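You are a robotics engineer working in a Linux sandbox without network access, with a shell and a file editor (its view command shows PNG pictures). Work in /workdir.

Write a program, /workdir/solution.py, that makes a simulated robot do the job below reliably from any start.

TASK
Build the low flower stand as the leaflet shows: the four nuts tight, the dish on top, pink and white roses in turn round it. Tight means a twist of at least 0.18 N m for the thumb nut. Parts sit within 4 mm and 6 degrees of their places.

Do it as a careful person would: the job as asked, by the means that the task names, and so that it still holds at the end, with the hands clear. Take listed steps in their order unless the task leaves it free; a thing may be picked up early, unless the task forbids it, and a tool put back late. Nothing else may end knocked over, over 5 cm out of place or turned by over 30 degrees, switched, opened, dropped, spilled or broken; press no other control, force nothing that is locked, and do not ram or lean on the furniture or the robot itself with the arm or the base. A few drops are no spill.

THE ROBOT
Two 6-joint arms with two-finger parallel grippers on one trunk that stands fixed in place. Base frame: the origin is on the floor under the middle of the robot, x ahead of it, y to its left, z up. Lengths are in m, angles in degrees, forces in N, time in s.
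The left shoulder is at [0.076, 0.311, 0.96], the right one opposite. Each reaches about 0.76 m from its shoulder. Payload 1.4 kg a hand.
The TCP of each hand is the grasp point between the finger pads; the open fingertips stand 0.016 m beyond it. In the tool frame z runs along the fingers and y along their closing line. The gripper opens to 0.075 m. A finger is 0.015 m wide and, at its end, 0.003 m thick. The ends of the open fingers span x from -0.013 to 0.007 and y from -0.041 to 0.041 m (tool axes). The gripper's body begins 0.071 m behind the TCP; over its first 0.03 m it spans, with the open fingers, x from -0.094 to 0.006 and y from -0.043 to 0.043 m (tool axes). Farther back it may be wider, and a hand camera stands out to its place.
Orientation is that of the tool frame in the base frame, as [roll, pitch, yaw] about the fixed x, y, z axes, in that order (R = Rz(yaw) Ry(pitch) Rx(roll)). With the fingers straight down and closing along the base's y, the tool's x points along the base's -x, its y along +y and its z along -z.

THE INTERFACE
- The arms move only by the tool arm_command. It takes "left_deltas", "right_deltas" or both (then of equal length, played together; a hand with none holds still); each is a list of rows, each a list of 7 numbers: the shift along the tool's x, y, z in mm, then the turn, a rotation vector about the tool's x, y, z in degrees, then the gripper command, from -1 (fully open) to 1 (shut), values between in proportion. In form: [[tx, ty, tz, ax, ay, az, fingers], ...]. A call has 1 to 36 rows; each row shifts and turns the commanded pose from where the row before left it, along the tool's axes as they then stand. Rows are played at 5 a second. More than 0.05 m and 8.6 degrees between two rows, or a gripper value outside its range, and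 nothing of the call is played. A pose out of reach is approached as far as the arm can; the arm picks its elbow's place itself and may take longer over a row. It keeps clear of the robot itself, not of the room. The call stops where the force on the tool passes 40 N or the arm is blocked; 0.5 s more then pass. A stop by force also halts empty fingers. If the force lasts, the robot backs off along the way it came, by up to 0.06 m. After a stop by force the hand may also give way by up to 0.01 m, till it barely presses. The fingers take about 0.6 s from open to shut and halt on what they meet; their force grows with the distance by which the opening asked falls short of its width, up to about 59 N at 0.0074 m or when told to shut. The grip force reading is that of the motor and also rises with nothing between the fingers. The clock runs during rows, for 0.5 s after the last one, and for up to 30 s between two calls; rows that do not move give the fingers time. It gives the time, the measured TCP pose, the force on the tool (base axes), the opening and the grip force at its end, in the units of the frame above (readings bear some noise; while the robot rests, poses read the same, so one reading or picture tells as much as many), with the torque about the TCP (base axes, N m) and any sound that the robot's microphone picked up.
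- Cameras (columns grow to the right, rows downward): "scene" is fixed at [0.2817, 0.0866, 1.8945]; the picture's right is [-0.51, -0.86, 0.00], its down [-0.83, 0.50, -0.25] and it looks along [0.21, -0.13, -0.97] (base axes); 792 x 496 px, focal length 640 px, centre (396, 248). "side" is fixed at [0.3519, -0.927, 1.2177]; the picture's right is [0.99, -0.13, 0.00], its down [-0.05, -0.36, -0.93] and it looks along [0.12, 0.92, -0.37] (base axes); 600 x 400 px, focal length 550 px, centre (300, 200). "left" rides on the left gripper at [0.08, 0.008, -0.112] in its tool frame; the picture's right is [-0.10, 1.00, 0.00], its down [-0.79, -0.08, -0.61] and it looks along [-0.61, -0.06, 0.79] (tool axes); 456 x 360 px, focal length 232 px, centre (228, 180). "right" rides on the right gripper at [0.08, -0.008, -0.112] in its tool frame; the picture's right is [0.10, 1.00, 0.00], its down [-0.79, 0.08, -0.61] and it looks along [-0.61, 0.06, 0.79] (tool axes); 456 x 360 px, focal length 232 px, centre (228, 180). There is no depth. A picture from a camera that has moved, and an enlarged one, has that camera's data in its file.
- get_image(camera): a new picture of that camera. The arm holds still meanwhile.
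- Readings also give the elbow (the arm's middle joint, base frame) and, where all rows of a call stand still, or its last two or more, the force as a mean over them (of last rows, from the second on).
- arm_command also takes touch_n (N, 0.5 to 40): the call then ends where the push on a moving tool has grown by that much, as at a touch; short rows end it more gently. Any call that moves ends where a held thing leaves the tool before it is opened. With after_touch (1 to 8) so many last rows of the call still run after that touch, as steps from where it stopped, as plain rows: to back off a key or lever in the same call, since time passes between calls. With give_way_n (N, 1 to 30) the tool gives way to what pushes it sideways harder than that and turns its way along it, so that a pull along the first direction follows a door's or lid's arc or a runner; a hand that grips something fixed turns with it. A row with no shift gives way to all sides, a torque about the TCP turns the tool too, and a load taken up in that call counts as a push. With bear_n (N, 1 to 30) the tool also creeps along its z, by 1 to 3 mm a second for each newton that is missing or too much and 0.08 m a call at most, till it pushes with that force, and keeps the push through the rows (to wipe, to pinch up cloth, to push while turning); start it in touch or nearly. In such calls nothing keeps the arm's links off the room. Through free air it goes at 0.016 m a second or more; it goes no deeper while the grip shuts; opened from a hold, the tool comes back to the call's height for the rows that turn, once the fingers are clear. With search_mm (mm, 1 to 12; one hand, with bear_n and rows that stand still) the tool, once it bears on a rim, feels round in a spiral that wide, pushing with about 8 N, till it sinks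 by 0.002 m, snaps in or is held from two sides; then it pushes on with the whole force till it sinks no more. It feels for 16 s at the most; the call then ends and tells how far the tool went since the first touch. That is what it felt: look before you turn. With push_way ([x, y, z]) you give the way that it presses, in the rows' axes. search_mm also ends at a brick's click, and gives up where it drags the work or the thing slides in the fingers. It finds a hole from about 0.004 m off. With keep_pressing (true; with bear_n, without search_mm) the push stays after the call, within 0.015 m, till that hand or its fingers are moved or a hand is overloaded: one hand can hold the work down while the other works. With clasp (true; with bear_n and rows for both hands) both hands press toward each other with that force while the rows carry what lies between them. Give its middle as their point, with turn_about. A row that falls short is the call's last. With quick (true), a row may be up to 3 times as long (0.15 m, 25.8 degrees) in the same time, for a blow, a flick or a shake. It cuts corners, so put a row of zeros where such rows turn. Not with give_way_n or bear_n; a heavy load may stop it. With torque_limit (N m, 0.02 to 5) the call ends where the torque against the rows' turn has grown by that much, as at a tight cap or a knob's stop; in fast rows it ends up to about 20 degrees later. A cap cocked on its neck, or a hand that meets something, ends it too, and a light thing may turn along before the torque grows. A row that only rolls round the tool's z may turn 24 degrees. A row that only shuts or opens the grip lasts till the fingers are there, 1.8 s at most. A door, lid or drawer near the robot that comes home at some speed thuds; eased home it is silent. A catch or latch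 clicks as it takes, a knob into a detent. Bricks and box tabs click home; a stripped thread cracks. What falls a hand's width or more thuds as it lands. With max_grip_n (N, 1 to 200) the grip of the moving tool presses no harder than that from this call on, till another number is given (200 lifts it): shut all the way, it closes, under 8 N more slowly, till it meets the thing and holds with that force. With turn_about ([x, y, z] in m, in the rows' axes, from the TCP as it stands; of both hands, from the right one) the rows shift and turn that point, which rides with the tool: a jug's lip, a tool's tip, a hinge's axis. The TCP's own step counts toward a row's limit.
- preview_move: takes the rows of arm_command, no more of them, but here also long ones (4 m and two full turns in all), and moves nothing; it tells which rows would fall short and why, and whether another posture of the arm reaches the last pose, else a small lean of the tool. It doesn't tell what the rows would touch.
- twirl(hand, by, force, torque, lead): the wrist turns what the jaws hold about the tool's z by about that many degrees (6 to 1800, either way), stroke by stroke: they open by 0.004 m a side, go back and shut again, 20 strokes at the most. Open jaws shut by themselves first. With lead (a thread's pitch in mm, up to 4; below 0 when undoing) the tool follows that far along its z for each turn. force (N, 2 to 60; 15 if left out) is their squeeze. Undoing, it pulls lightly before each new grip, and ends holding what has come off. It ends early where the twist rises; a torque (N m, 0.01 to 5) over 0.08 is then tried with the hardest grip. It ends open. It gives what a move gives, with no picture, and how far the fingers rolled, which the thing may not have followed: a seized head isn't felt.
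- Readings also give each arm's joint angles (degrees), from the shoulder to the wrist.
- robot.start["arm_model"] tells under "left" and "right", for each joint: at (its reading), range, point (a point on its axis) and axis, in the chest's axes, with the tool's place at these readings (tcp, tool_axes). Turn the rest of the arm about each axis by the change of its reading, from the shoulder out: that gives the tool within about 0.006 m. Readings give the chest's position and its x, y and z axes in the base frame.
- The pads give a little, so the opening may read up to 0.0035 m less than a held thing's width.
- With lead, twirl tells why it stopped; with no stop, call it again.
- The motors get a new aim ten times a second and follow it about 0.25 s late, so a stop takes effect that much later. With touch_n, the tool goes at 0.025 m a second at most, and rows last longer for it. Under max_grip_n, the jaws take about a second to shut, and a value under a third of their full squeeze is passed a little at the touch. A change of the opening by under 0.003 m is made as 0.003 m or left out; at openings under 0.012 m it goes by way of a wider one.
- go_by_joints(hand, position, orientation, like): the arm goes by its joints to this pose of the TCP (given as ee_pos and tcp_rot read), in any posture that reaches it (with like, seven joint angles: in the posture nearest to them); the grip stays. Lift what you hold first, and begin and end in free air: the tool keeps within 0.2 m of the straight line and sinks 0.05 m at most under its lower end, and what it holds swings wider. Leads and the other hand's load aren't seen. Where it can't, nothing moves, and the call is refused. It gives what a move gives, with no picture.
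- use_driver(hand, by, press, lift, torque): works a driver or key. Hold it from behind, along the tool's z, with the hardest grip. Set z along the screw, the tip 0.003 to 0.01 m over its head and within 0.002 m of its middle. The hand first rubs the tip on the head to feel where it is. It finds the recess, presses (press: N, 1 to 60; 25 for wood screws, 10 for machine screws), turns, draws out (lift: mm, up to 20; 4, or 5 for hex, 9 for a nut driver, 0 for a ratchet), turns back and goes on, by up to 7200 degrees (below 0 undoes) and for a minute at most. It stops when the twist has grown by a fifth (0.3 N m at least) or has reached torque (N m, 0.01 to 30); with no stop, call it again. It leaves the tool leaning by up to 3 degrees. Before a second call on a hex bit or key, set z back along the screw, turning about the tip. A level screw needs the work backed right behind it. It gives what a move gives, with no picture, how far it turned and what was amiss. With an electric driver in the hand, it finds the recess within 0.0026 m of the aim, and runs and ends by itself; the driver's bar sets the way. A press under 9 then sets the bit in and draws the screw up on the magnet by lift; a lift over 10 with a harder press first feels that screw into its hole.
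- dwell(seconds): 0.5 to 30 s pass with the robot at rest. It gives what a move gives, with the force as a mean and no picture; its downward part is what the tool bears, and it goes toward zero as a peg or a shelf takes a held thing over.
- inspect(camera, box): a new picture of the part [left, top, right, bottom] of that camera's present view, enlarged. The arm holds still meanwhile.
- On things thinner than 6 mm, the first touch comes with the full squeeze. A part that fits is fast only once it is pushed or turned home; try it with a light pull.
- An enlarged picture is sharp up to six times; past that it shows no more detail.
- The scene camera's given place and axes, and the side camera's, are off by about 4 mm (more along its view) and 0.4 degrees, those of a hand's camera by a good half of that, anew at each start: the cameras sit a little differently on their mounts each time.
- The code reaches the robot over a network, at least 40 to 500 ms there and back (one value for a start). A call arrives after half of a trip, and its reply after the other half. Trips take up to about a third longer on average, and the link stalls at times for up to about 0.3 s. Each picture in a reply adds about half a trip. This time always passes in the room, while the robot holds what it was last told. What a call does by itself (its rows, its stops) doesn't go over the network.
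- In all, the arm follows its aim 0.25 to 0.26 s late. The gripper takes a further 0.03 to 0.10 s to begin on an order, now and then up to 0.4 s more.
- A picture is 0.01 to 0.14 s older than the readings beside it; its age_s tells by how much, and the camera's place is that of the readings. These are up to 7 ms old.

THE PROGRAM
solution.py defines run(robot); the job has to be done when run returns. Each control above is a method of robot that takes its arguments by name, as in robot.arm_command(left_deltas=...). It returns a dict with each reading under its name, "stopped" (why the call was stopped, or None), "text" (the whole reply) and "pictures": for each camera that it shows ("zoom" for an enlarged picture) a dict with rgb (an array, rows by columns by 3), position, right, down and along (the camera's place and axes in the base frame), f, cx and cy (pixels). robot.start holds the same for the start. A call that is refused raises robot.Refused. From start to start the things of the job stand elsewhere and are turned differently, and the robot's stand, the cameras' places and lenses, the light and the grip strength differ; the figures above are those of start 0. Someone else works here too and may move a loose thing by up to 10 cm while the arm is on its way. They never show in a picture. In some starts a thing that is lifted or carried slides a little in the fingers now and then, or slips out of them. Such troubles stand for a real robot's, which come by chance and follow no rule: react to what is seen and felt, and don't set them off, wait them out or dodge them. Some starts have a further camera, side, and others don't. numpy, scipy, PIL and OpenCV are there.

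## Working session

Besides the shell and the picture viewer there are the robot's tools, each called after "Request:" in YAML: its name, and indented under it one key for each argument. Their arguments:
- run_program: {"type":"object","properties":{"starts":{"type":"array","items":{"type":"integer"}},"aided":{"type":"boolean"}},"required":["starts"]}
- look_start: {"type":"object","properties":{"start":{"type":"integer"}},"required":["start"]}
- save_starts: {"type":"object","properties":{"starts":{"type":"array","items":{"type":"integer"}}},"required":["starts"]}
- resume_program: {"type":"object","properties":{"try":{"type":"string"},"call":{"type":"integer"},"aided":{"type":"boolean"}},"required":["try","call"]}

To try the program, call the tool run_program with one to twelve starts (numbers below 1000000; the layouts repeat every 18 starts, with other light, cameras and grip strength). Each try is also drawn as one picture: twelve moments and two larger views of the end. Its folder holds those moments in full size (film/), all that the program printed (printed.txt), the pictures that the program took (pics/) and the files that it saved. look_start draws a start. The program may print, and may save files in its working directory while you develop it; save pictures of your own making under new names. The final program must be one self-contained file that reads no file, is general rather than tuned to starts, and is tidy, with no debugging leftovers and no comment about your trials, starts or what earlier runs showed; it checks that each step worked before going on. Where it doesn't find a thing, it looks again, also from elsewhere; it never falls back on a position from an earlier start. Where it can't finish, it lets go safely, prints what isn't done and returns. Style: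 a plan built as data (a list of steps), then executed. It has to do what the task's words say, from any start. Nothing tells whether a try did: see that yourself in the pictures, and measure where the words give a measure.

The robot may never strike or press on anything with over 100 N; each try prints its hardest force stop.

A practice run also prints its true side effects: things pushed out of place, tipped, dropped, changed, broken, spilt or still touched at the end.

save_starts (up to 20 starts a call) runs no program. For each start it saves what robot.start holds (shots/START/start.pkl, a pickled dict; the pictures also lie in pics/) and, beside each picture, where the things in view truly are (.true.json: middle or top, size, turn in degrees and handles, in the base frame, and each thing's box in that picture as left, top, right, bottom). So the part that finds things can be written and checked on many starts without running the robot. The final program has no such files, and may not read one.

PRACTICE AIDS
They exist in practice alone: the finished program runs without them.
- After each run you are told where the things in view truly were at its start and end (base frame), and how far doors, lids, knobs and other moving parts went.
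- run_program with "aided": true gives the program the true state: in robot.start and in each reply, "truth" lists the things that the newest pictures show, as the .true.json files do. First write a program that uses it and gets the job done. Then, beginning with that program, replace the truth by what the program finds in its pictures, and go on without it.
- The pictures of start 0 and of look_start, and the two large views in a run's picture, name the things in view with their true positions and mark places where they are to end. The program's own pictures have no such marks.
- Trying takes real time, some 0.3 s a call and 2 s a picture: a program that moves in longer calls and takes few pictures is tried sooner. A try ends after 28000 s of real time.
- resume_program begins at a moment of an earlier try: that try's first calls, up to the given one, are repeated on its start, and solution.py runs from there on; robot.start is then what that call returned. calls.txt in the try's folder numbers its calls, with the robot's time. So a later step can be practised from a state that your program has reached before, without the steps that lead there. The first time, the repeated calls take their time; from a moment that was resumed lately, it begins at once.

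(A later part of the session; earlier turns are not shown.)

```bash
cd /workdir; cat dev/arm.py dev/room.py
```

```text
# ---------------------------------------------------------------- an arm

STIFFNESS = np.array([75.0, 75.0, 75.0, 10.0, 10.0, 10.0])
FRICTION = np.array([0.25, 0.8, 0.6, 0.65, 0.35, 0.45]) * DEG
SHIVER = FRICTION * [1, 1, -1, 1, -1, 1]
LINK_WEIGHTS = [14.0, 10.0, 4.5, 4.0, 6.0]
WIDE = 75 * MM
WANDER = doubt(1.0, 0.15)


class Trouble(Exception):
    """A step did not work."""


class Arm:
    """Moves one arm, and learns from pictures how far its hand lies from where the motors put it."""

    def __init__(self, robot, side):
        self.robot, self.side, self.sign = robot, side, 1 if side == "left" else -1
        self.chain = Chain(robot.start["arm_model"][side], np.array(robot.start["chest position"]))
        # joint offsets, sag of three joints for each N m, shift of the shoulder, wander of the hand
        self.errors = np.zeros(18)
        self.doubt = block_diag(np.diag(np.array([0.7, 1, 1, 2.5, 2, 2.5, 0.08, 0.15, 0.4]) * DEG) ** 2,
                                np.eye(3) * (7 * MM) ** 2, WANDER)
        self.hand = Body(side + " hand", None, np.eye(4), margin=1 * MM)
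        self.links = Body(side + " arm", None, np.eye(4), margin=8 * MM)
        self.bodies = [self.hand, self.links]
        self.held, self.load, self.trim, self.q, self.fingers = None, 0.0, np.zeros(6), None, -1.0
        self.note(robot.start)
        mount = inv(self.reading) @ camera_pose(robot.start["pictures"][side])
        self.camera = Body(side, None, self.hand.T @ mount, self.hand)
        self.rest = hand(self.sign * 50 * DEG, 70 * DEG, (0.27, self.sign * 0.54, 1.1))
        self.aim, self.in_step, self.rows = self.q, False, []
        self.draw_links()

    def note(self, reply):
        """Take in the readings of a reply."""
        self.reading = pose(Rotation.from_euler("xyz", reply[self.side + "_tcp_rot"], degrees=True).as_matrix(),
                            reply[self.side + "_ee_pos"])
        q = self.chain.angles(self.reading)
        keep = np.ones(18)
        keep[12:] = 0.97 * math.exp(-norm(q - self.q) / 0.3) if self.q is not None else 0
        self.errors *= keep
        self.doubt *= np.outer(keep, keep)
        self.doubt[12:, 12:] += (1 - keep[-1] ** 2) * WANDER
        self.q, self.opening = q, reply[self.side + "_opening"]
        self.wrench = np.concatenate([reply[self.side + "_contact_force"], reply[self.side + "_ft_torque"]])
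        self.hand.shape, self.hand.T = gripper_shape(round(self.opening / MM)), self.pose_at(q)

    def balls(self, q):
        """Middles and radii of balls that cover the links and the camera, in the base frame."""
        (_, shoulder, elbow, pitch, wrist, _, tcp), axes, R = self.chain.frames(q + self.errors[:6])
        eye, strut = self.camera.seat[:3, 3] - 12 * MM * self.camera.seat[:3, 2], np.array([-0.02, 0, -0.121])
        rows = [(shoulder + s * (elbow - shoulder), 0.05) for s in (0.2, 0.4, 0.6, 0.8, 1)]
        rows += [(elbow + s * (pitch - elbow), 0.05) for s in (0.2, 0.4, 0.6, 0.8, 1)]
        rows += [(wrist, 0.04), (wrist + 0.06 * axes[4], 0.045), (wrist + 0.045 * R[:, 2], 0.04), (tcp + R @ eye, 0.016)]
        rows += [(tcp + R @ (strut + s * (eye - strut)), 0.008) for s in np.linspace(0, 0.85, 7)]
        return np.array([p for p, _ in rows]) + self.errors[9:12], np.array([r for _, r in rows])

    def draw_links(self):
        self.links.shape = Shape()
        for middle, radius in zip(*self.balls(self.q)):
            self.links.shape.ball(middle, radius)

    def burden(self, q):
        """The torques that gravity puts on the shoulder, elbow and wrist."""
        points, axes, _ = self.chain.frames(q)
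        middles = np.vstack([(points[1:4] + points[2:5]) / 2, points[4], (points[5] + points[6]) / 2, points[6]])
        weights = np.array(LINK_WEIGHTS + [self.load])
        return np.array([weights[j - 1:] @ (middles[j - 1:] - points[j]) @ np.cross(axes[j], UP) for j in (1, 2, 3)])

    def pose_at(self, q):
        """Where the hand truly is when the motors read q."""
        q = q + self.errors[:6] + np.pad(self.errors[6:9] * self.burden(q), (1, 2))
        return nudged(shifted(self.chain.tool(q), self.errors[9:12]), self.errors[12:])

    def solve(self, T):
        """The readings at which the hand truly is at T."""
        q = self.chain.angles(nudged(shifted(T, -self.errors[9:12]), -self.errors[12:])) - self.errors[:6]
        return q - np.pad(self.errors[6:9] * self.burden(q), (1, 2))

    def sway(self):
        """How the hand's pose changes with the errors."""
        J = self.chain.jacobian(self.q + self.errors[:6])
        return np.hstack([J, J[:, 1:4] * self.burden(self.q), np.eye(6)[:, :3], np.eye(6)])

    def hand_doubt(self):
        return self.sway() @ self.doubt @ self.sway().T

    def learn(self):
        """Take over the pose and the doubt that a fit has given the hand."""
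        before = self.hand_doubt()
        gain = self.doubt @ self.sway().T @ np.linalg.inv(before)
        self.errors += gain @ twist_to(self.pose_at(self.q), self.hand.T)
        self.doubt -= gain @ (before - self.hand.doubt) @ gain.T
        self.doubt[12:, 12:] += doubt(0.3, 0.06)
        self.hand.T = self.pose_at(self.q)
        self.draw_links()

    def offset(self, q, force=(0, 0, 0)):
        """How far past q the motors must aim to bear the load and to push with that force."""
        return self.trim + self.chain.jacobian(q)[:3].T @ (self.load * UP + force) / STIFFNESS

    def bear(self, steps, point, dither=1.0, **options):
        """Go through (hand pose, force) steps, pushing at a point of the tool frame and shivering against the friction."""
        aims = []
        for i, (T, force) in enumerate(steps):
            q = self.solve(T)
            J = self.chain.jacobian(q, apply(self.chain.tool(q), point))
            aims.append(q + self.offset(q) + 1.1 * J[:3].T @ force / STIFFNESS + (-1) ** i * dither * SHIVER)
        return self.play(aims, **options)

    def play(self, aims, later=False, **options):
        """Send the motors through these aims, now or with the next ones. Returns why they were stopped, if they were."""
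        here = self.chain.tool(self.aim)
        for aim in np.clip(aims, *(self.chain.limits + [1 * DEG, -1 * DEG]).T):
            steps = twist_to(here, self.chain.tool(aim))
            n = int(max(norm(steps[:3]) / 0.046, norm(steps[3:]) / (8.1 * DEG)) / (3 if options.get("quick") else 1)) + 1
            for k in range(1, n + 1):
                there = self.chain.tool(self.aim + (aim - self.aim) * k / n)
                step, here = inv(here) @ there, there
                self.rows.append([*(step[:3, 3] / MM).round(6).tolist(), *(rotvec(step[:3, :3]) / DEG).round(6).tolist(), self.fingers])
            self.aim = aim
        while self.rows and not later:
            rows, self.rows = self.rows[:36], self.rows[36:]
            self.reply = self.robot.arm_command(**{self.side + "_deltas": rows}, **options)
            self.note(self.reply)
            self.draw_links()
            stop = self.reply["stopped"] or next((key for key in self.reply if "out of reach" in key), None)
            if stop:
                self.aim, self.in_step, self.rows = self.q, False, []
            if self.held and (self.opening < self.width - 4 * MM or "left the tool" in str(stop)):
                part, self.rows = self.held, []
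                self.release(None)
                part.lost = True
                raise Trouble(f"the {part.name} has slipped out of the fingers")
            if stop:
                return stop
        return None

    def get_in_step(self):
        """Rows are relative, so after a stop the motors' aim is set anew to a known one."""
        if not self.in_step:
            aim = self.q + self.offset(self.q)
            T = self.chain.tool(aim)
            with contextlib.suppress(self.robot.Refused):
                self.note(self.robot.go_by_joints(hand=self.side, position=T[:3, 3].tolist(), orientation=Rotation.from_matrix(
                    T[:3, :3]).as_euler("xyz", degrees=True).tolist()))
                self.aim, self.in_step = aim, True

    def follow(self, path, pace=0.03, force=(0, 0, 0), **options):
        """Go along joint poses, easing in and out, at up to pace m a row and ahead of the friction."""
        path = np.array(path)
        tools = [self.chain.tool(q) for q in path]
        steps = np.array([twist_to(a, b) for a, b in zip(tools, tools[1:])])
        lengths = np.cumsum(np.concatenate([[0], np.hypot(norm(steps[:, :3]), 0.25 * norm(steps[:, 3:])) + 1e-9]))
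        n = int(1.25 * lengths[-1] / pace) + 2
        s = np.linspace(0, 1, n + 1)
        s = (s - 0.09 * np.sin(2 * math.pi * s)) * lengths[-1]
        qs = np.column_stack([np.interp(s, lengths, path[:, j]) for j in range(6)])
        ahead = FRICTION * np.tanh(np.diff(qs, axis=0) * min(n, 6) / (0.25 * DEG))
        return self.play([q + self.offset(q, force) + lead for q, lead in zip(qs[1:], ahead)], **options)

    def line(self, start, end):
        steps = twist_to(start, end)
        n = int(norm(steps[:3]) / 0.01 + norm(steps[3:]) / 0.05) + 2
        return [self.solve(nudged(start, s * steps)) for s in np.linspace(0, 1, n)]

    def glide(self, T, pace=0.008, **options):
        return self.follow(self.line(self.hand.T, T), pace, **options)

    def shiver(self, q, force=(0, 0, 0), size=1.6, rows=10):
        """Come to rest at q by a dying shiver, which leaves no joint stuck far from its aim."""
        aim = q + self.offset(q, force)
        return self.play([aim + (-1) ** i * a * SHIVER for i, a in enumerate(np.linspace(size, 0.3, rows))] + [aim])

    def settle(self, T, within=1.0 * MM, tries=4, centre=np.eye(4)):
        """Bring the hand to T in free air."""
        q = self.solve(T)
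        for _ in range(tries):
            miss = twist_to(self.hand.T @ centre, T @ centre)
            LOG('   settle', miss / U)
            if math.hypot(norm(miss[:2]), 0.3 * miss[2]) < within and norm(miss[3:]) < 0.7 * DEG:
                break
            self.shiver(q)
            self.learn_trim(q)

    def learn_trim(self, q):
        self.trim = np.clip(self.trim + 0.5 * (q - self.q), -2 * FRICTION, 2 * FRICTION)

    def open_to(self, opening, later=False):
        self.get_in_step()
        self.fingers = float(np.clip(1 - 2 * opening / WIDE, -1, 1))
        self.play([self.aim], later)

    def shut(self, force):
        self.fingers = 1.0
        self.play([self.q + self.offset(self.q)] * 3, max_grip_n=force)

    def carry(self, part, weight):
        part.ride(self.hand)
        self.held, self.load, self.width = part, weight, self.opening

    def release(self, holder):
        self.held.ride(holder)
        self.held, self.load = None, 0.0


# ---------------------------------------------------------------- what stands where

ON_TABLE = doubt(5, 4, 0.01, 0.01)
DICE = np.random.default_rng(0)
CONTENTS = {"post rack": ("post", POST_SLOTS), "rose rack": ("rose", ROSE_SLOTS)}


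class Room:
    """The things on the table, as the cameras show them."""

    def __init__(self, robot):
        self.robot, self.things = robot, []
        self.arms = [Arm(robot, "left"), Arm(robot, "right")]
        self.scene = Body("scene", None, camera_pose(robot.start["pictures"]["scene"]))
        self.lenses = {camera: View(robot.start["pictures"][camera.name], camera)
                       for camera in [self.scene] + [arm.camera for arm in self.arms]}

    def named(self, name):
        return [thing for thing in self.things if thing.name == name]

    def marks(self):
        """The things whose edges are known well enough to measure by."""
        return [thing for thing in self.things if thing.name != "leaflet"]

    def other(self, arm):
        return self.arms[arm is self.arms[0]]

    def view(self, camera, points=None, border=12):
        """A new picture, enlarged to these points if there are any."""
        screens = [arm.hand for arm in self.arms] + [arm.links for arm in self.arms if arm.camera is not camera]
        if points is None:
            return View(self.robot.get_image(camera=camera.name)["pictures"][camera.name], camera, screens)
        lens = self.lenses[camera]
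        pixels = np.clip(lens.project(np.array(points)), 0, lens.size)
        half = lens.size / 2 * np.clip(((np.ptp(pixels, axis=0) + 2 * border) / lens.size).max(), 1 / 6, 1)
        middle = np.clip((pixels.min(0) + pixels.max(0)) / 2, half, lens.size - half)
        box = np.round(np.concatenate([middle - half, middle + half])).astype(int).tolist()
        return View(self.robot.inspect(camera=camera.name, box=box)["pictures"]["zoom"], camera, screens)

    def close_up(self, camera, things, border=12):
        return self.view(camera, np.vstack([apply(thing.T, thing.shape.surface) for thing in things]), border)

    def family(self, thing):
        return [body for body in self.things if thing in body.lineage()]

    def add(self, name):
        thing = Body(name, SHAPES[name], upright((0, 0, 0)))
        part, slots = CONTENTS.get(name, (None, []))
        self.things += [thing] + [Body(part, SHAPES[part], upright(slot), thing) for slot in slots]
        return thing

    def find(self, thing, view, where=True):
        """Look for a thing all over the table. Returns whether it was found."""
        family = self.family(thing)
        outlined = [body for body in family if body.name != "rose"]
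        first, results = thing.T, []
        for score, thing.T in spot(view, thing.name, [body for body in self.things if body not in family], where):
            turns = (0,) if thing.name == "nut" else range(-20, 25, 5) if thing.name == "dish" else (-3, 0, 3)
            seen, found = seek(view, thing, ON_TABLE, outlined, self.things, 10 * MM * view.f / norm(thing.p - view.camera.p),
                               [thing.T @ upright((0, 0, 0), turn * DEG) for turn in turns], 2)
            results.append((score + found / (seen + 1) * (0.3 if thing.name == "nut" else 1), thing.T))
        score, T = max(results, key=lambda r: r[0], default=(0, None))
        LOG('find', thing.name, np.round([r[0] for r in results], 2))
        thing.T = T if score > (0.85 if thing.name == "nut" else 1.15) else first
        return thing.T is T

    def survey(self):
        """Find everything in the scene camera's picture, and that camera's height over the table with it."""
        view, given = self.view(self.scene), self.scene.p
        for name in ["dish", "base", "plate", "rose rack", "post rack"] + 4 * ["nut"]:
            if not self.find(self.add(name), view):
                raise Trouble(f"the {name} is not to be seen")
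        loose = [thing for thing in self.things if not thing.holder]
        middle = self.named("base")[0].p[:2]
        if not self.find(self.add("leaflet"), view, (norm(GRID) > norm(middle)) & (norm(GRID - middle) < 0.45)):
            self.things.pop()
        views = [self.close_up(self.scene, self.family(thing)) for thing in loose if thing.name != "nut"]
< truncated lines 288-304 >
...   LOG('redness', redness * 100)
        for rose, value in zip(roses, redness):
            rose.tint = "pink" if value > np.median(redness) else "white"

    def still_there(self, view, thing):
        """Whether the picture shows the thing where it was, or too little of that place to tell."""
        seat = thing.seat
        seen, found = tally(fit([view], [body for body in self.family(thing) if body.name != "rose"], self.things,
                                {thing: doubt(1, 0.3, 0.01, 0.01)}, (1.5, 1.2)))
        thing.seat = seat
        MATCH.append((thing.name, seen, found))
        least, share = (8, 0.25) if thing.name == "nut" else (40, 0.5)
        return not thing.lost and (seen < least or found > share * seen)

    def find_again(self, view, thing):
        """Look for a thing upright on the table, near where it was."""
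        before = thing.T
        if not self.find(thing, view, norm(GRID - thing.p[:2]) < 0.16):
            return False
        family = [body for body in self.family(thing) if body.name != "rose"]
        fit([self.close_up(self.scene, family)], family, self.things, {thing: ON_TABLE}, (6, 4, 3, 2, 1.5, 1.2))
        if self.family(thing)[1:]:
            thing.T = min((spun(thing.T, turn) for turn in range(0, 360, LOOKS[thing.name][2])),
                          key=lambda T: abs(wrap(yaw_of(T) - yaw_of(before))))
        LOG('FOUND AGAIN', thing.name, twist_to(before, thing.T) / U)
        thing.lost = False
        return True

    def review(self):
        """Find anew the things on the table that are no longer where they were."""
        for again in (False, True):
            view = self.view(self.scene)
            MATCH.clear()
            missing = [thing for thing in self.marks() if not thing.holder
                       and not (self.still_there(view, thing) or thing.name in LOOKS and self.find_again(view, thing))]
            LOG('review', ' '.join('%s %d/%d' % (n, f, s) for n, s, f in MATCH), [t.name for t in missing])
            if not missing:
                return
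            for arm in self.arms:
                self.park(arm)
        for thing in missing:
            if thing.lost:
                self.search(thing)

    def search(self, thing):
        raise Stop("lost " + thing.name)

    def free_places(self, part, T):
        """Poses like T, moved to free places on the table, the handiest for both arms first."""
        spots = np.pad(GRID[::7, ::7].reshape(-1, 2), ((0, 0), (0, 1)))
        spots = spots[(spots[:, :2] @ self.tabletop[:, :2].T + self.tabletop[:, 2]).max(1) < -0.015]
        outline, given = part.shape.surface[::5] @ T[:3, :3].T + UP * T[2, 3], []
        middle = outline.mean(0) * [1, 1, 0]
        for spot in sorted(spots, key=lambda spot: max(norm(spot - arm.chain.origin) for arm in self.arms)):
            points = outline + spot - middle
            if all(norm(spot - other) > 0.04 for other in given) and all(
                    body.shape.clearance(apply(inv(body.T), points), 0.04).min() > 0.035 for body in self.things if body is not part):
                given.append(spot)
                yield pose(T[:3, :3], spot - middle + UP * T[2, 3])

    def lock(self, arm, view):
        """Lay the things on their edges in a picture of the hand's camera by moving the hand. Returns whether they do."""
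        targets = [thing for thing in self.marks() if not any(a.hand in thing.lineage() for a in self.arms)]
        first, best = arm.hand.T, (0, 0, arm.hand.T, arm.hand_doubt())
        for covariance in (arm.hand_doubt(), 2 * arm.hand_doubt() + doubt(6, 1.2)):
            arm.hand.T, unsure = first, math.sqrt(np.trace(covariance[3:, 3:]))
            guesses = [first] + [nudged(first, twist) for twist in
                                 DICE.multivariate_normal(np.zeros(6), covariance, 80 if unsure > 1.2 * DEG else 0)]
            seen, found = seek(view, arm.hand, covariance, targets, self.things, view.f * (0.02 + 2 * unsure), guesses, 5)
            LOG('lock', arm.side, seen, found, twist_to(first, arm.hand.T) / U)
            if found > 1.2 * best[1] + 10:
                best = (seen, found, arm.hand.T, covariance)
            if found > 0.65 * seen:
                break
        seen, found, arm.hand.T, covariance = best
        if found < max(25, 0.45 * seen):
            arm.hand.T = first
            return False
        arm.doubt[12:, 12:] += covariance - arm.hand_doubt()
        return True

    def look(self, arms, points=None, free=None):
        """Fit the hands and the free things to pictures of these points. Returns the edge counts."""
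        views, free = {arm: self.view(arm.camera, points) for arm in arms}, free or {}
        first = {**{arm.hand: arm.hand.seat for arm in arms}, **{thing: thing.seat for thing in free}}
        views = {arm: view for arm, view in views.items() if self.lock(arm, view)}
        if not views:
            return {}
        for thing, covariance in free.items():
            for view in views.values():
                reach = (2 * MM + 2 * math.sqrt(covariance[0, 0])) * view.f / norm(thing.p - view.camera.p)
                seek(view, thing, covariance, self.family(thing), self.things, reach)
        counts = fit(views.values(), self.marks(), self.things, {**{arm.hand: arm.hand_doubt() for arm in views}, **free},
                     (4, 3, 2, 1.5, 1.2, 1), first)
        LOG('look', [(t.name, [tally(counts, v, t) for v in views.values()], twist_to(t.T @ inv(t.seat) @ first[t], t.T) / U) for t in free])
        SHOW('look', views.values(), self.marks(), self.things)
        for arm in views:
            arm.learn()
        return counts

    def viewpoints(self, arm, middle, rises, distances):
        """Hand poses within reach from which the arm's camera shows that point beside the fingers."""
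        for bearing, rise, far, turn in itertools.product(range(-180, 180, 15), rises, distances, (0, -25, 25)):
            T = hand((bearing + turn) * DEG, (70 - rise) * DEG, np.zeros(3))
            eye = middle + far * (math.sin(rise * DEG) * UP - math.cos(rise * DEG) * heading(bearing * DEG))
            T = shifted(T, eye - (T @ arm.camera.seat)[:3, 3])
            if arm.chain.leeway(arm.chain.angles(T)) > 8 * DEG:
                yield T

    def share_in_sight(self, arm, T, points):
        """The share of these points that the arm's camera would show with its hand at T."""
        view, other = copy.copy(self.lenses[arm.camera]), self.other(arm)
        view.camera, view.screens = Body("", None, T @ arm.camera.seat), [other.hand, other.links, Body("", arm.hand.shape, T)]
        return view.shows(points + 0.015 * unit(view.camera.p - points), self.things, 25).mean()

    def go_to_first(self, arm, poses, gap=0.045):
        """Take the hand to the first of these poses that is free and has a clear way."""
        for T in poses:
            q = arm.solve(T)
            if self.clearance(arm, [q], arm.opening, beyond=gap + 0.005)[0] > gap and self.route(arm, q):
                self.travel(arm, T)
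                return True
        return False

    def calibrate(self, arm):
        """Learn where the hand truly is from looks at the base, till two of them have matched well."""
        base, good = self.named("base")[0], 0
        points = np.array([apply(thing.T, thing.shape.bounds[0]) for thing in self.marks() if not thing.holder]
                          + [apply(base.T, 1.3 * socket + UP * SOCKET_TOP) for socket in 2 * SOCKETS])
        for rise, far in ((55, 0.42), (38, 0.38), (50, 0.36), (30, 0.42), (62, 0.36), (42, 0.46)):
            poses = sorted(self.viewpoints(arm, base.p, [rise], [far]),
                           key=lambda T: 0.3 * norm(arm.chain.angles(T)[4:]) - self.share_in_sight(arm, T, points))
            if self.go_to_first(arm, poses, 0.07):
                seen, found = tally(self.look([arm]))
                good += found > max(150, 0.62 * seen)
            else:
                self.park(self.other(arm))
            if good == 2:
                return
        raise Trouble(f"the {arm.side} hand's camera does not find the things")

    def find_fingers(self, arm):
        """Find how the camera sits on the hand from the outline of the open fingers."""
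        fingers = Body("fingers", arm.hand.shape, arm.hand.T)
        view = self.view(arm.camera, apply(arm.hand.T, [(0, y, z) for y in (-0.05, 0.05) for z in (-0.03, 0.02)]))
        view.screens, first = [], arm.camera.seat
        guesses = [arm.camera.T @ upright(UP * step * MM) for step in (0, -3, 3, -6, 6)]
        seen, found = seek(view, arm.camera, doubt(2.5, 0.15), [fingers], [], 0.06 * view.f, guesses, 3)
        LOG('fingers', arm.side, seen, found, twist_to(first, arm.camera.seat) / U)
        SHOW('fingers', [view], [fingers], [])
        if found < 0.5 * seen:
            arm.camera.seat = first
        return found >= 0.5 * seen

    def clearance(self, arm, qs, opening, ignore=(), load=True, beyond=0.03, slack=False):
        """For each joint pose, how far the arm and its load keep from the table, the things and the other arm."""
        local = gripper_shape(round(opening / MM)).surface
        if load and arm.held:
            local = np.vstack([local, apply(arm.held.seat, arm.held.shape.surface)])
        balls = [[rows[3:] for rows in arm.balls(q)] for q in qs]
        points = np.vstack([np.vstack([apply(arm.pose_at(q), local), middles]) for q, (middles, _) in zip(qs, balls)])
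        radii = np.tile(np.concatenate([np.zeros(len(local)), balls[0][1]]), len(qs))
        if slack:
            radii[np.tile(np.pad(local[:, 2] > -0.012, (0, len(balls[0][1]))), len(qs))] = -8 * MM
        gap = points[:, 2] - TABLE - radii
        other = self.other(arm)
        for body in self.things + other.bodies + [TRUNK]:
            if body not in ignore and arm.hand not in body.lineage():
                middle, radius = body.shape.bounds
                near = np.flatnonzero(norm(points - apply(body.T, middle)) < radius + radii + beyond)
                if len(near):
                    found = body.shape.clearance(apply(inv(body.T), points[near]), radii[near] + beyond) - radii[near]
                    gap[near] = np.minimum(gap[near], found - (0.01 if body in other.bodies else 0))
        return np.minimum(gap.reshape(len(qs), -1).min(1), beyond)

    def route(self, arm, goal):
        """Joint poses from the present one to the goal that keep clear of everything, or None."""
        def leg(a, b):
            return list(np.linspace(a, b, int(np.abs(b - a).max() / (3.5 * DEG)) + 2))

        def clear_part(path):
            tips = np.array([arm.chain.tool(q)[:2, 3] for q in path])
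            needed = np.min([gap - 3 * MM + 0.2 * norm(tips - tip) for gap, tip in ends], 0).clip(max=0.022)
            return path[:np.argmin(np.append(self.clearance(arm, path, arm.opening) >= needed, False))]

        def clear(path):
            return len(clear_part(path)) == len(path)

        def drawn(q, height, back):
            T = arm.pose_at(q)
            step = UP * height - T[:3, 2] * back
            way = [arm.solve(shifted(T, s * step)) for s in np.linspace(0, 1, int(norm(step) / 0.02) + 2)]
            return clear_part([q] + list(itertools.takewhile(lambda step: arm.chain.leeway(step) > 3 * DEG, way[1:])))

        def shortened(path):
            for end in range(len(path) - 1, 3, -3):
                if clear(leg(path[0], path[end])):
                    return leg(path[0], path[end])[:-1] + shortened(path[end:])
            return path[:3] + shortened(path[3:]) if path[3:] else path

        ends = [(self.clearance(arm, [q], arm.opening)[0], arm.chain.tool(q)[:2, 3]) for q in (arm.q, goal)]
        if ends[1][0] < 0:
            return None
        low, trees = min(arm.hand.p[2], arm.pose_at(goal)[2, 3]), ([], [])
        for rise, back in itertools.product((0, 0.04, 0.08, 0.12, 0.17, 0.23, 0.3), (0, 0.04)):
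            for tree, q in zip(trees, (arm.q, goal)):
                tree.append(drawn(q, max(low + rise - arm.pose_at(q)[2, 3], 0.02 * (rise > 0)), back))
            up, down = trees[0][-1], trees[1][-1]
            if clear(leg(up[-1], down[-1])):
                LOG('route', arm.side, rise, back, np.array([e[0] for e in ends]) / MM)
                return up + leg(up[-1], down[-1]) + down[::-1]
        for attempt in range(600):
            aim = arm.q + DICE.random() * (goal - arm.q) + DICE.normal([0, -0.25, 0, 0, 0, 0], [0.3, 0.4, 0.4, 0.4, 0.3, 0.2])
            if arm.chain.leeway(aim) > 4 * DEG:
                for tree in trees[::(-1) ** attempt]:
                    branch = min(tree, key=lambda branch: norm((branch[-1] - aim) * [3, 3, 2, 1, 1, 0.5]))
                    tree.append(branch + clear_part(leg(branch[-1], aim)))
                    aim = tree[-1][-1]
                if np.allclose(trees[0][-1][-1], trees[1][-1][-1]):
                    LOG('route by search', arm.side, attempt)
                    return shortened(trees[0][-1] + trees[1][-1][::-1])
        return None

    def travel(self, arm, T):
        """Take the hand to T by a clear way, for which the other arm makes room if need be."""
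        if arm.chain.leeway(arm.solve(T)) < 0:
            raise Trouble(f"the {arm.side} arm does not reach there")
        other = self.other(arm)
        for _ in range(4):
            arm.get_in_step()
            path = self.route(arm, arm.solve(T))
            if path is None and not other.held and not self.parked(other):
                self.park(other)
            elif path is None:
                break
            elif not arm.follow(path) and norm(arm.hand.p - T[:3, 3]) < 0.02:
                return
            else:
                arm.in_step = False
        raise Trouble(f"the {arm.side} arm finds no clear way")

    def parked(self, arm):
        return norm(twist_to(arm.hand.T, arm.rest)) < 0.1

    def park(self, arm):
        if not self.parked(arm):
            self.travel(arm, arm.rest)

    def watch(self, arm, points):
        """Set the other arm where its camera shows the points from across the line of the arm's own."""
        helper, middle = self.other(arm), np.mean(points, axis=0)
        own = unit(middle - arm.camera.p)
        points = np.vstack([points, arm.held.p + np.outer(np.linspace(-0.01, 0.02, 12), UP)])

        def merit(T):
            sight = middle - apply(T, helper.camera.seat[:3, 3])
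            return 2 * self.share_in_sight(helper, T, points) + 1 - abs(own @ unit(sight)) - 1.2 * norm(sight)

        now = merit(helper.hand.T) if self.clearance(helper, [helper.q], helper.opening)[0] > 0.02 else -9
        options = sorted(((merit(T), T) for T in self.viewpoints(helper, middle, (12, 22, 32), (0.24, 0.32, 0.42))),
                         key=lambda option: -option[0])
        LOG('watch', round(now, 2), round(options[0][0], 2))
        self.go_to_first(helper, [T for value, T in options if value > now + 0.2])
```

```bash
cd /workdir; cat dev/work.py
```

```text
# ---------------------------------------------------------------- taking and placing

# Where on the fingers (tool x, z) the part's axis lies and how high on the part (mm), its width there and
# the opening to come with (mm), the squeeze and the part's weight (N), the tilts that may be used (degrees),
# the angle after which the part looks the same (degrees) and how far it is lifted free (mm).
Grip = collections.namedtuple("Grip", "pinch height width opening squeeze weight tilts period lift")
STEP = 7.5
AZIMUTHS = np.arange(0, 360, STEP)
GRIPS = {
    "post": Grip((0, 3), 82, 12, 30, 59, 0.6, range(61, 77, 3), 90, 48),
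    "plate": Grip((6, 13), 7, 36, 56, 59, 2.7, range(35, 56, 3), 90, 30),
    "nut": Grip((6, 14), 5, 25, 42, 25, 0.7, range(30, 56, 5), STEP, 25),
    "dish": Grip((0, 3), 92, 40, 62, 59, 2.6, range(45, 76, 5), 45, 35),
    "rose": Grip((0, 6), 47, 38, 50, 15, 0.1, range(40, 76, 5), STEP, 35),
}


def hold(grip, azimuth, tilt):
    """The hand's pose in the frame of the part that it holds, from angles in degrees."""
    R = hand(azimuth * DEG, tilt * DEG, np.zeros(3))[:3, :3]
    return pose(R, (UP * grip.height - R @ (grip.pinch[0], 0, grip.pinch[1])) * MM)


def backed(T, distance):
    return shifted(T, -distance * T[:3, 2])


def around(p, radius, low, high):
    return p + np.array([(a * radius, b * radius, z) for a, b in CORNERS for z in (low, high)])


class Handling:
    """Chooses how to hold parts, takes them, and brings them to a pose."""

    def __init__(self, room):
        self.room = room

    def ease(self, arm, part, H, opening):
        """How easily the hand gets to H, where it holds the part, and away: 0 or less if not at all."""
        grip, room = GRIPS[part.name], self.room
        lifted = shifted(H, UP * grip.lift * MM)
        if any(arm.chain.leeway(arm.chain.angles(X)) < 0 for X in (H, lifted)):
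            return -1.0
        qs = [arm.solve(X) for X in (H, backed(H, 0.02), backed(H, 0.05), lifted)]
        leeway = min(arm.chain.leeway(q) for q in qs)
        if leeway < 2 * DEG:
            return -1.0
        gap = room.clearance(arm, qs, opening * MM, [part] + room.other(arm).bodies, False, slack=grip.height < 10).min()
        return min(gap / (10 * MM), leeway / (12 * DEG), 1.0) + 0.1 * gap / 0.03 + 0.1 * leeway

    def arcs(self, arm, nut, place, grasp):
        """From each azimuth, how many degrees a hand with this grasp can turn a nut at that place clockwise."""
        qs = {i: arm.solve(spun(place, azimuth) @ grasp) for i, azimuth in enumerate(AZIMUTHS)}
        qs = {i: q for i, q in qs.items() if arm.chain.leeway(q) > 4 * DEG}
        free = np.zeros(len(AZIMUTHS), bool)
        if qs:
            free[list(qs)] = self.room.clearance(arm, list(qs.values()), 46 * MM, [nut] + self.room.other(arm).bodies,
                                                 False, 0.012, True) > 6 * MM
        return STEP * np.array([min(np.argmin(np.roll(free, -i - 1)[::-1]) - 1, 20) for i in range(len(free))])

    def placings(self, arm, part, goal, grasp, turns):
        """How easily a hand with this grasp holds the part at the goal, turned by each of these angles."""
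        eases = np.array([self.ease(arm, part, spun(goal, turn) @ grasp, GRIPS[part.name].width + 10) for turn in turns])
        if part.name == "nut" and goal[2, 3] > TABLE + 0.1:
            return np.minimum(1.5 * eases, self.arcs(arm, part, goal, grasp) / 150)
        return eases

    def choose(self, arm, part, T, goal):
        """The easiest grasp that takes the part from T to the goal, after its ease."""
        grip, best = GRIPS[part.name], (-1.0, None)
        azimuths = AZIMUTHS[AZIMUTHS % (90 if part.name == "post" else STEP) == 0]
        for tilt in grip.tilts:
            placing = self.placings(arm, part, goal, hold(grip, 0, tilt), azimuths)
            placing = np.array([placing[(azimuths - azimuth) % grip.period == 0].max() for azimuth in azimuths])
            liking = 1 - 0.008 * (tilt - grip.tilts[0])
            for azimuth, ease in zip(azimuths, placing):
                if ease * liking > max(best[0], 0):
                    grasp = hold(grip, azimuth, tilt)
                    low, high = sorted((ease, self.ease(arm, part, T @ grasp, grip.opening)))
                    best = max(best, (low * liking * (0.8 + 0.2 * min(high, 1)), grasp), key=lambda option: option[0])
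        return best

    def handiest(self, parts, goal):
        """Of all ways to bring one of these parts to the goal: the best one's ease, grasp, arm and part."""
        options = []
        for arm, part in sorted(itertools.product(self.room.arms, parts), key=lambda pair: norm(pair[0].chain.origin - pair[1].p)):
            options.append((*self.choose(arm, part, part.T, goal), arm, part))
            if options[-1][0] > 0.5:
                break
        return max(options, key=lambda option: option[0])

    def facing(self, arm, place):
        """The place, turned by whole periods to where the arm holds its part most easily, or None."""
        turns = np.arange(0, 360, GRIPS[arm.held.name].period)
        eases = self.placings(arm, arm.held, place, inv(arm.held.seat), turns)
        return spun(place, turns[np.argmax(eases)]) if eases.max() > 0 else None

    def fetch(self, parts, place):
        """Get one of these parts into a hand that can bring it to the place. Returns the arm and the part's goal."""
        for _ in range(4):
            arm = self.holding()
            if not arm:
                ease, grasp, arm, part = self.handiest(parts, place)
                LOG('fetch', part.name, arm.side, ease, part.p, None if grasp is None else lean_of(grasp @ np.diag([1, -1, -1, 1])) / DEG)
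                if ease <= 0:
                    self.relay(parts, place)
                    continue
                self.take(arm, part, grasp)
            goal = self.facing(arm, place)
            if goal is not None:
                return arm, goal
            self.relay([arm.held], place)
        raise Trouble(f"no arm can bring a {parts[0].name} to its place")

    def relay(self, parts, place):
        """Set one of these parts down on the table where an arm can take it on to the place."""
        room, arm = self.room, self.holding()
        for T in itertools.islice(room.free_places(parts[0], upright(UP * TABLE)), 12):
            if any(self.choose(other, parts[0], T, place)[0] > 0.1 for other in room.arms):
                if not self.holding():
                    ease, grasp, arm, part = self.handiest(parts, T)
                    if ease <= 0:
                        continue
                    self.take(arm, part, grasp)
                goal = self.facing(arm, T)
                if goal is not None:
                    LOG('RELAY', arm.held.name, goal[:3, 3])
                    return self.set_down(arm, goal)
        raise Trouble(f"no arm can bring a {parts[0].name} to its place")

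    def set_down(self, arm, goal):
        part = arm.held
        self.room.travel(arm, shifted(goal, UP * 0.02) @ inv(part.seat))
        self.room.look([arm], None, {part: doubt(2, 2)})
        self.sink(arm, goal, 1.5)
        self.let_go(arm, None)
        part.T = shifted(goal, (part.p - goal[:3, 3]) * [1, 1, 0])

    def holding(self):
        return next((arm for arm in self.room.arms if arm.held), None)

    def take(self, arm, part, grasp):
        """Grip a part and lift it free."""
        room, grip = self.room, GRIPS[part.name]
        arm.open_to(grip.opening * MM)
        room.travel(arm, backed(part.T @ grasp, 0.05))
        free = {part.holder or part: doubt(2, 1, 0.01, 0.01), **({part: doubt(0.7, 1, 0.01, 0.5)} if part.holder else {})}
        for distance in (0.015, 0):
            counts = room.look([arm], around(part.p, 0.06, 0, 0.1), free)
            seen, found = np.sum([tally(counts, body=body) for body in room.family(part.holder or part)], axis=0)
            if found < max(10, 0.4 * seen):
                raise Trouble(f"the {part.name} is not where it was")
            arm.glide(backed(part.T @ grasp, distance))
        arm.settle(part.T @ grasp, 1.5 * MM)
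        LOG('settle miss', twist_to(arm.hand.T, part.T @ grasp) / U, arm.trim / DEG)
        arm.shut(grip.squeeze)
        LOG('shut', arm.opening, arm.reply[arm.side + '_gripper_force'], twist_to(arm.hand.T, part.T @ grasp) / U)
        if abs(arm.opening - (grip.width - 1) * MM) > 4 * MM:
            raise Trouble(f"the {part.name} is not between the fingers")
        part.T = shifted(part.T, -arm.hand.T[:3, 1] * (apply(inv(arm.hand.T), apply(part.T, UP * grip.height * MM))[1]))
        arm.carry(part, grip.weight)
        arm.glide(shifted(arm.hand.T, UP * grip.lift * MM), 0.006)

    def sight(self, arm, points, unsure=1.0):
        """Measure the held part against the things round these points, from both hands."""
        counts = self.room.look([arm, self.room.other(arm)], points, {arm.held: doubt(1.2 * unsure, unsure)})
        seen, found = tally(counts, body=arm.held)
        return found > max(12, 0.5 * seen)

    def carry(self, arm, T, points):
        """Bring the held part to T, with the other hand's camera on these points, and see how it lies in the fingers."""
        self.room.travel(arm, T @ inv(arm.held.seat))
        self.room.watch(arm, points)
        if not self.sight(arm, points, 2):
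            raise Trouble(f"the {arm.held.name} is not seen in the fingers")

    def hover(self, arm, T, points, within):
        """Bring the held part to T, in free air, by what both hands' cameras show."""
        part = arm.held
        arm.glide(T @ inv(part.seat), 0.005)
        for _ in range(4):
            arm.settle(T @ inv(part.seat), within, 3, part.seat)
            self.sight(arm, points)
            miss = twist_to(part.T, T)
            LOG('hover', miss / U, arm.trim / DEG)
            if norm(miss[:2]) < 1.3 * within and abs(miss[2]) < 3.5 * MM and norm(miss[3:]) < 1.3 * DEG:
                break

    def fits(self, arm, T):
        """Whether the arm can hold its part at T."""
        q = arm.solve(T @ inv(arm.held.seat))
        return arm.chain.leeway(q) > 2 * DEG and self.room.clearance(arm, [q], arm.opening, load=False)[0] > 2 * MM

    def press(self, arm, steps, point=(0, 0, 0)):
        """Go through (part pose, force) steps, pushing at a point of the held part."""
        seat = arm.held.seat
        if arm.bear([(T @ inv(seat), force) for T, force in steps], apply(seat, point)):
            raise Trouble(f"the {arm.held.name} met something")

    def sink(self, arm, goal, force):
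        """Let the held part down to its goal, press it home, and ease off."""
        part = arm.held
        heights = np.linspace(part.p[2] - goal[2, 3], 0, int(abs(part.p[2] - goal[2, 3]) / (3 * MM)) + 2)
        self.press(arm, [(shifted(goal, UP * z), -1.0 * UP) for z in heights] + [(goal, -force * s * UP) for s in (0.6, 1, 1, 1, 1)])
        LOG('sunk', twist_to(goal, part.T) / U)
        arm.load = 0.0
        self.press(arm, [(shifted(goal, UP * (part.p[2] - goal[2, 3])), -force * s * UP) for s in (0.6, 0.3, 0.1, 0.1, 0.1)])

    def sits(self, part, goal):
        miss = twist_to(goal, part.T)
        LOG('sits', part.name, miss / U)
        return norm(miss[:2]) < 2.5 * MM and abs(miss[2]) < 1.8 * MM and norm(miss[3:5]) < 2.5 * DEG

    def raise_to(self, arm, T):
        arm.load = GRIPS[arm.held.name].weight
        arm.glide(shifted(arm.hand.T, UP * (T[2, 3] - arm.held.p[2])), 0.005)

    def lower(self, arm, goal, height, points, within, force):
        """Let the held part down from that height onto its goal."""
        part = arm.held
        for _ in range(4):
            self.hover(arm, shifted(goal, UP * (height + 4 * MM)), points, within)
            self.sink(arm, goal, force)
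            if self.sight(arm, points) and self.sits(part, goal):
                return
            self.raise_to(arm, shifted(goal, UP * (height + 0.008)))
        raise Trouble(f"the {part.name} does not go onto its place")

    def let_go(self, arm, holder):
        width = GRIPS[arm.held.name].width
        arm.release(holder)
        arm.open_to((width + 10) * MM)
        arm.glide(backed(arm.hand.T, 0.05))


# ---------------------------------------------------------------- the steps of the leaflet

class Builder(Handling):
    def loose(self, name, tint=None):
        """The parts of a kind that are not yet in the stand."""
        base = self.room.named("base")[0]
        return [part for part in self.room.named(name) if base not in part.lineage() and part.tint == tint]

    def leave(self, arm, holder, goal, points):
        """Let go of the part, and see that it stays at its goal."""
        part = arm.held
        self.let_go(arm, holder)
        counts = self.room.look([arm, self.room.other(arm)], points, {part: doubt(1.0, 1.0)})
        LOG('left', part.name, tally(counts, body=part), twist_to(goal, part.T) / U)
        part.T = goal

    def fit_post(self, socket):
        """Set a post's lowest corner into the socket, push it into the socket's corner, and stand it up there."""
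        base = self.room.named("base")[0]
        arm, goal = self.fetch(self.loose("post"), base.T @ upright(socket + UP * SOCKET_FLOOR))
        post, mouth = arm.held, shifted(goal, UP * (SOCKET_TOP - SOCKET_FLOOR))
        points = around(mouth[:3, 3], 0.02, -0.02, 0.06)
        self.carry(arm, shifted(mouth, UP * 0.015), points)

        def leaning(corner, inside, lean, height):
            R = rot(np.cross(UP, unit(corner)) * lean * DEG)
            return pose(R @ mouth[:3, :3], mouth[:3, 3] + (corner * (6 - inside) + UP * height - R @ corner * 6) * MM)

        corners = sorted((mouth[:3, :3] @ (a, b, 0) for a, b in CORNERS), key=lambda way: way @ arm.hand.T[:3, 2])
        for corner in [way for way in corners if self.fits(arm, leaning(way, 3, 10, 2))][:2] * 2:
            self.hover(arm, leaning(corner, 3, 10, 3), points, 1.5 * MM)
            self.press(arm, [(leaning(corner, 3, 10, -1), -1.5 * s * UP) for s in (0.3, 0.6, 1, 1, 1)]
                       + [(leaning(corner, 3 - 3 * s, 10, -2), 1.3 * s * corner - 1.5 * UP) for s in (0.2, 0.4, 0.6, 0.8, 1, 1, 1, 1)]
                       + [(leaning(corner, 0, 10 - 10 * s, -3), (1.3 - 0.5 * s) * corner - (1.5 + s) * UP) for s in np.linspace(0.1, 1, 10)]
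                       + [(leaning(corner, 0, 0, -5), s * corner - 2.5 * UP) for s in (0.55, 0.3, 0, 0, 0)])
            miss = twist_to(mouth, post.T)
            LOG('entered', miss / U)
            if miss[2] < -5 * MM and norm(miss[:2]) < 4.5 * MM:
                self.sink(arm, goal, 4)
                if self.sight(arm, points) and self.sits(post, goal):
                    return self.leave(arm, base, goal, points)
            self.raise_to(arm, shifted(mouth, UP * 0.012))
        raise Trouble("the post does not go into its socket")

    def lay_plate(self):
        base = self.room.named("base")[0]
        arm, goal = self.fetch(self.loose("plate"), base.T @ upright(UP * (SOCKET_FLOOR + SHOULDER)))
        points = around(goal[:3, 3], 0.085, -0.04, 0.03)
        self.carry(arm, shifted(goal, UP * 0.028), points)
        self.lower(arm, goal, STUD_TIP - SHOULDER, points, 1.0 * MM, 3)
        self.leave(arm, base, goal, points)

    def start_nut(self, place):
        """Set a nut on its stud and give it its first turn. Returns the arm, still round the nut, and the nut."""
        arm, goal = self.fetch(self.loose("nut"), shifted(place, UP * THREAD))
        nut, points = arm.held, around(place[:3, 3], 0.03, -0.02, 0.03)
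        self.carry(arm, shifted(goal, UP * 0.02), points)
        self.lower(arm, goal, STUD_TIP - SHOULDER - PLATE_TOP - THREAD, points, 1.0 * MM, 1.5)
        grasp = inv(nut.seat)
        arc = self.arcs(arm, nut, goal, grasp)[0]
        path = self.swing(arm, goal, grasp, 0, -arc)
        self.make_room(arm, path)
        arm.follow(path, force=-1.5 * UP)
        arm.release(self.room.named("base")[0])
        nut.T = goal
        return arm, nut

    def swing(self, arm, T, grasp, start, end):
        return [arm.solve(spun(T, azimuth) @ grasp) for azimuth in np.linspace(start, end, int(abs(end - start) / 8) + 2)]

    def make_room(self, arm, path):
        if self.room.clearance(arm, path, 46 * MM, self.room.things, False).min() < 15 * MM:
            self.room.park(self.room.other(arm))

    def nut_height(self, arm, nut, place):
        """How far the nut stands above its seat."""
        nut.T = upright((*place[:2, 3], nut.p[2]))
        helper = self.room.other(arm)
        counts = self.room.look([arm] + [helper] * (not self.room.parked(helper)), around(place[:3, 3], 0.04, -0.03, 0.03),
                                {nut: doubt(0.5, 1, 1.5)})
        seen, found = tally(counts, body=nut)
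        LOG('height', twist_to(place, nut.T)[:5] / U[:5], seen, found)
        if found < max(10, 0.4 * seen):
            raise Trouble("the nut is not seen on its stud")
        return nut.p[2] - place[2, 3]

    def screw_nut(self, socket):
        """Run a nut down in light strokes, and tighten it with the hardest grip."""
        room, grip = self.room, GRIPS["nut"]
        place = room.named("base")[0].T @ upright(socket + UP * (SOCKET_FLOOR + SHOULDER + PLATE_TOP))
        arm, nut = self.start_nut(place)
        level = shifted(place, UP * 1 * MM)
        grasps = [hold(grip._replace(pinch=(5, 15)), 0, tilt) for tilt in grip.tilts]
        arcs = np.array([self.arcs(arm, nut, level, grasp) for grasp in grasps])
        best, first = np.unravel_index(np.argmax(arcs), arcs.shape)
        grasp, start, arc = grasps[best], spun(level, AZIMUTHS[first]), arcs.max()
        LOG('arc', arm.side, grip.tilts[best], wrap(yaw_of(start)) / DEG, arc)
        self.make_room(arm, self.swing(arm, start, grasp, 0, -arc))
        height = THREAD
        for stroke in range(int(10 * 360 / arc)):
            if stroke % 4 == 3:
                height = self.nut_height(arm, nut, place)
            arm.open_to(46 * MM, later=True)
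            ahead = apply(inv(start), arm.hand.p + arm.hand.T[:3, 2])
            path = self.swing(arm, start, grasp, (math.atan2(ahead[1], ahead[0]) / DEG - 90) % -360 + 90, 0)
            arm.follow(path, 0.06, quick=True, max_grip_n=200)
            LOG('back', twist_to(arm.pose_at(path[-1]), arm.hand.T) / U, arm.trim / DEG)
            arm.learn_trim(path[-1])
            if height > 0.2 * MM:
                turn = min(arc, 360 * height / PITCH)
                arm.open_to((grip.width - 2.5) * MM, later=True)
                path = self.swing(arm, start, grasp, 0, -turn)
                starting = height > THREAD - 1 * MM
                arm.follow(path, 0.033 if starting else 0.05, force=-(1.5 if starting else 0.3) * UP, quick=not starting)
                LOG('stroke', stroke, twist_to(arm.pose_at(path[-1]), arm.hand.T) / U, arm.wrench, arm.opening, arm.reply[arm.side + '_gripper_force'])
                height -= PITCH * turn / 360
                nut.T = shifted(place, UP * max(height, 0))
            elif self.tighten(arm, self.swing(arm, start, grasp, 0, -arc)):
                break
        else:
            raise Trouble("the nut does not get tight")
        arm.open_to(46 * MM)
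        arm.glide(backed(arm.hand.T, 0.05))
        if abs(self.nut_height(arm, nut, place)) > 1.5 * MM:
            raise Trouble("the nut is not down on the plate")
        nut.T = place

    def tighten(self, arm, path):
        """Turn along the path bit by bit with the hardest grip. Returns whether the twist has got to TIGHT."""
        arm.open_to(0, later=True)
        for q in path[1:]:
            if arm.play([q + arm.offset(q)]):
                return False
            LOG('  twist', arm.wrench, twist_to(arm.pose_at(q), arm.hand.T) / U, arm.opening)
            if arm.wrench[5] > TIGHT:
                arm.shiver(q, size=1.0, rows=6)
                LOG('  shivered', arm.wrench, twist_to(arm.pose_at(q), arm.hand.T) / U)
                if arm.wrench[5] > TIGHT:
                    return True
        return False

    def set_dish(self):
        plate = self.room.named("plate")[0]
        arm, goal = self.fetch(self.loose("dish"), plate.T @ upright(UP * PLATE_TOP))
        points = around(goal[:3, 3], 0.075, -0.01, 0.09)
        self.carry(arm, shifted(goal, UP * 0.034), points)
        self.lower(arm, goal, BOSS_TOP - PLATE_TOP, points, 1.0 * MM, 3)
        self.leave(arm, plate, goal, points)

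    def plant_rose(self, tint, hole):
        room, dish = self.room, self.room.named("dish")[0]
        turn = round((yaw_of(room.named("base")[0].T) - yaw_of(dish.T)) / (45 * DEG)) * 45
        arm, goal = self.fetch(self.loose("rose", tint), spun(dish.T, turn) @ upright(hole + UP * (FOAM - STEM_DEPTH)))
        seat, points = inv(dish.T) @ goal, around(goal[:3, 3], 0.04, 0.01, 0.09)
        self.carry(arm, shifted(goal, UP * (STEM_DEPTH + 0.012)), points)
        room.look([arm, room.other(arm)], around(dish.p, 0.085, -0.02, 0.09), {dish: doubt(0.5, 1.0, 0.01, 0.01)})
        goal = dish.T @ seat
        LOG('dish', dish.p, wrap(yaw_of(dish.T) - yaw_of(room.named("base")[0].T), 45 * DEG) / DEG)
        self.lower(arm, goal, STEM_DEPTH, points, 1.0 * MM, 2)
        self.leave(arm, dish, goal, points)

    def withdraw(self):
        """Take both hands out of the way, with what they hold."""
        for arm in sorted(self.room.arms, key=lambda arm: self.room.clearance(arm, [arm.q], arm.opening)[0]):
            arm.get_in_step()
            if not arm.held:
                arm.open_to(max(arm.opening, 50 * MM))
            if self.room.clearance(arm, [arm.q], arm.opening)[0] < 5 * MM:
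                arm.glide(shifted(arm.hand.T, UP * GRIPS[arm.held.name].lift * MM) if arm.held else backed(arm.hand.T, 0.04))
            self.room.park(arm)

    def prepare(self):
        room = self.room
        for arm in room.arms:
            room.park(arm)
            room.find_fingers(arm)
        room.survey()
        for arm in room.arms:
            room.calibrate(arm)

    def plan(self):
        """The steps, in the leaflet's order and from the far corners to the near ones."""
        base = self.room.named("base")[0]
        sockets = sorted(SOCKETS, key=lambda socket: -norm(apply(base.T, socket)[:2]))
        return ([("a post", self.fit_post, socket) for socket in sockets] + [("the plate", self.lay_plate)]
                + [("a nut", self.screw_nut, socket) for socket in sockets] + [("the dish", self.set_dish)]
                + [("a pink rose", self.plant_rose, "pink", hole) for hole in HOLES[0::2]]
                + [("a white rose", self.plant_rose, "white", hole) for hole in HOLES[1::2]])

    def do(self, action, *details):
        """Do a step; where it goes wrong, clear the view, look round and try again."""
        for tries_left in (3, 2, 1, 0):
            try:
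                self.room.review()
                return action(*details)
            except Trouble as trouble:
                if not tries_left:
                    raise
                LOG('TROUBLE', trouble)
                print("Trying again:", trouble)
                self.withdraw()
```

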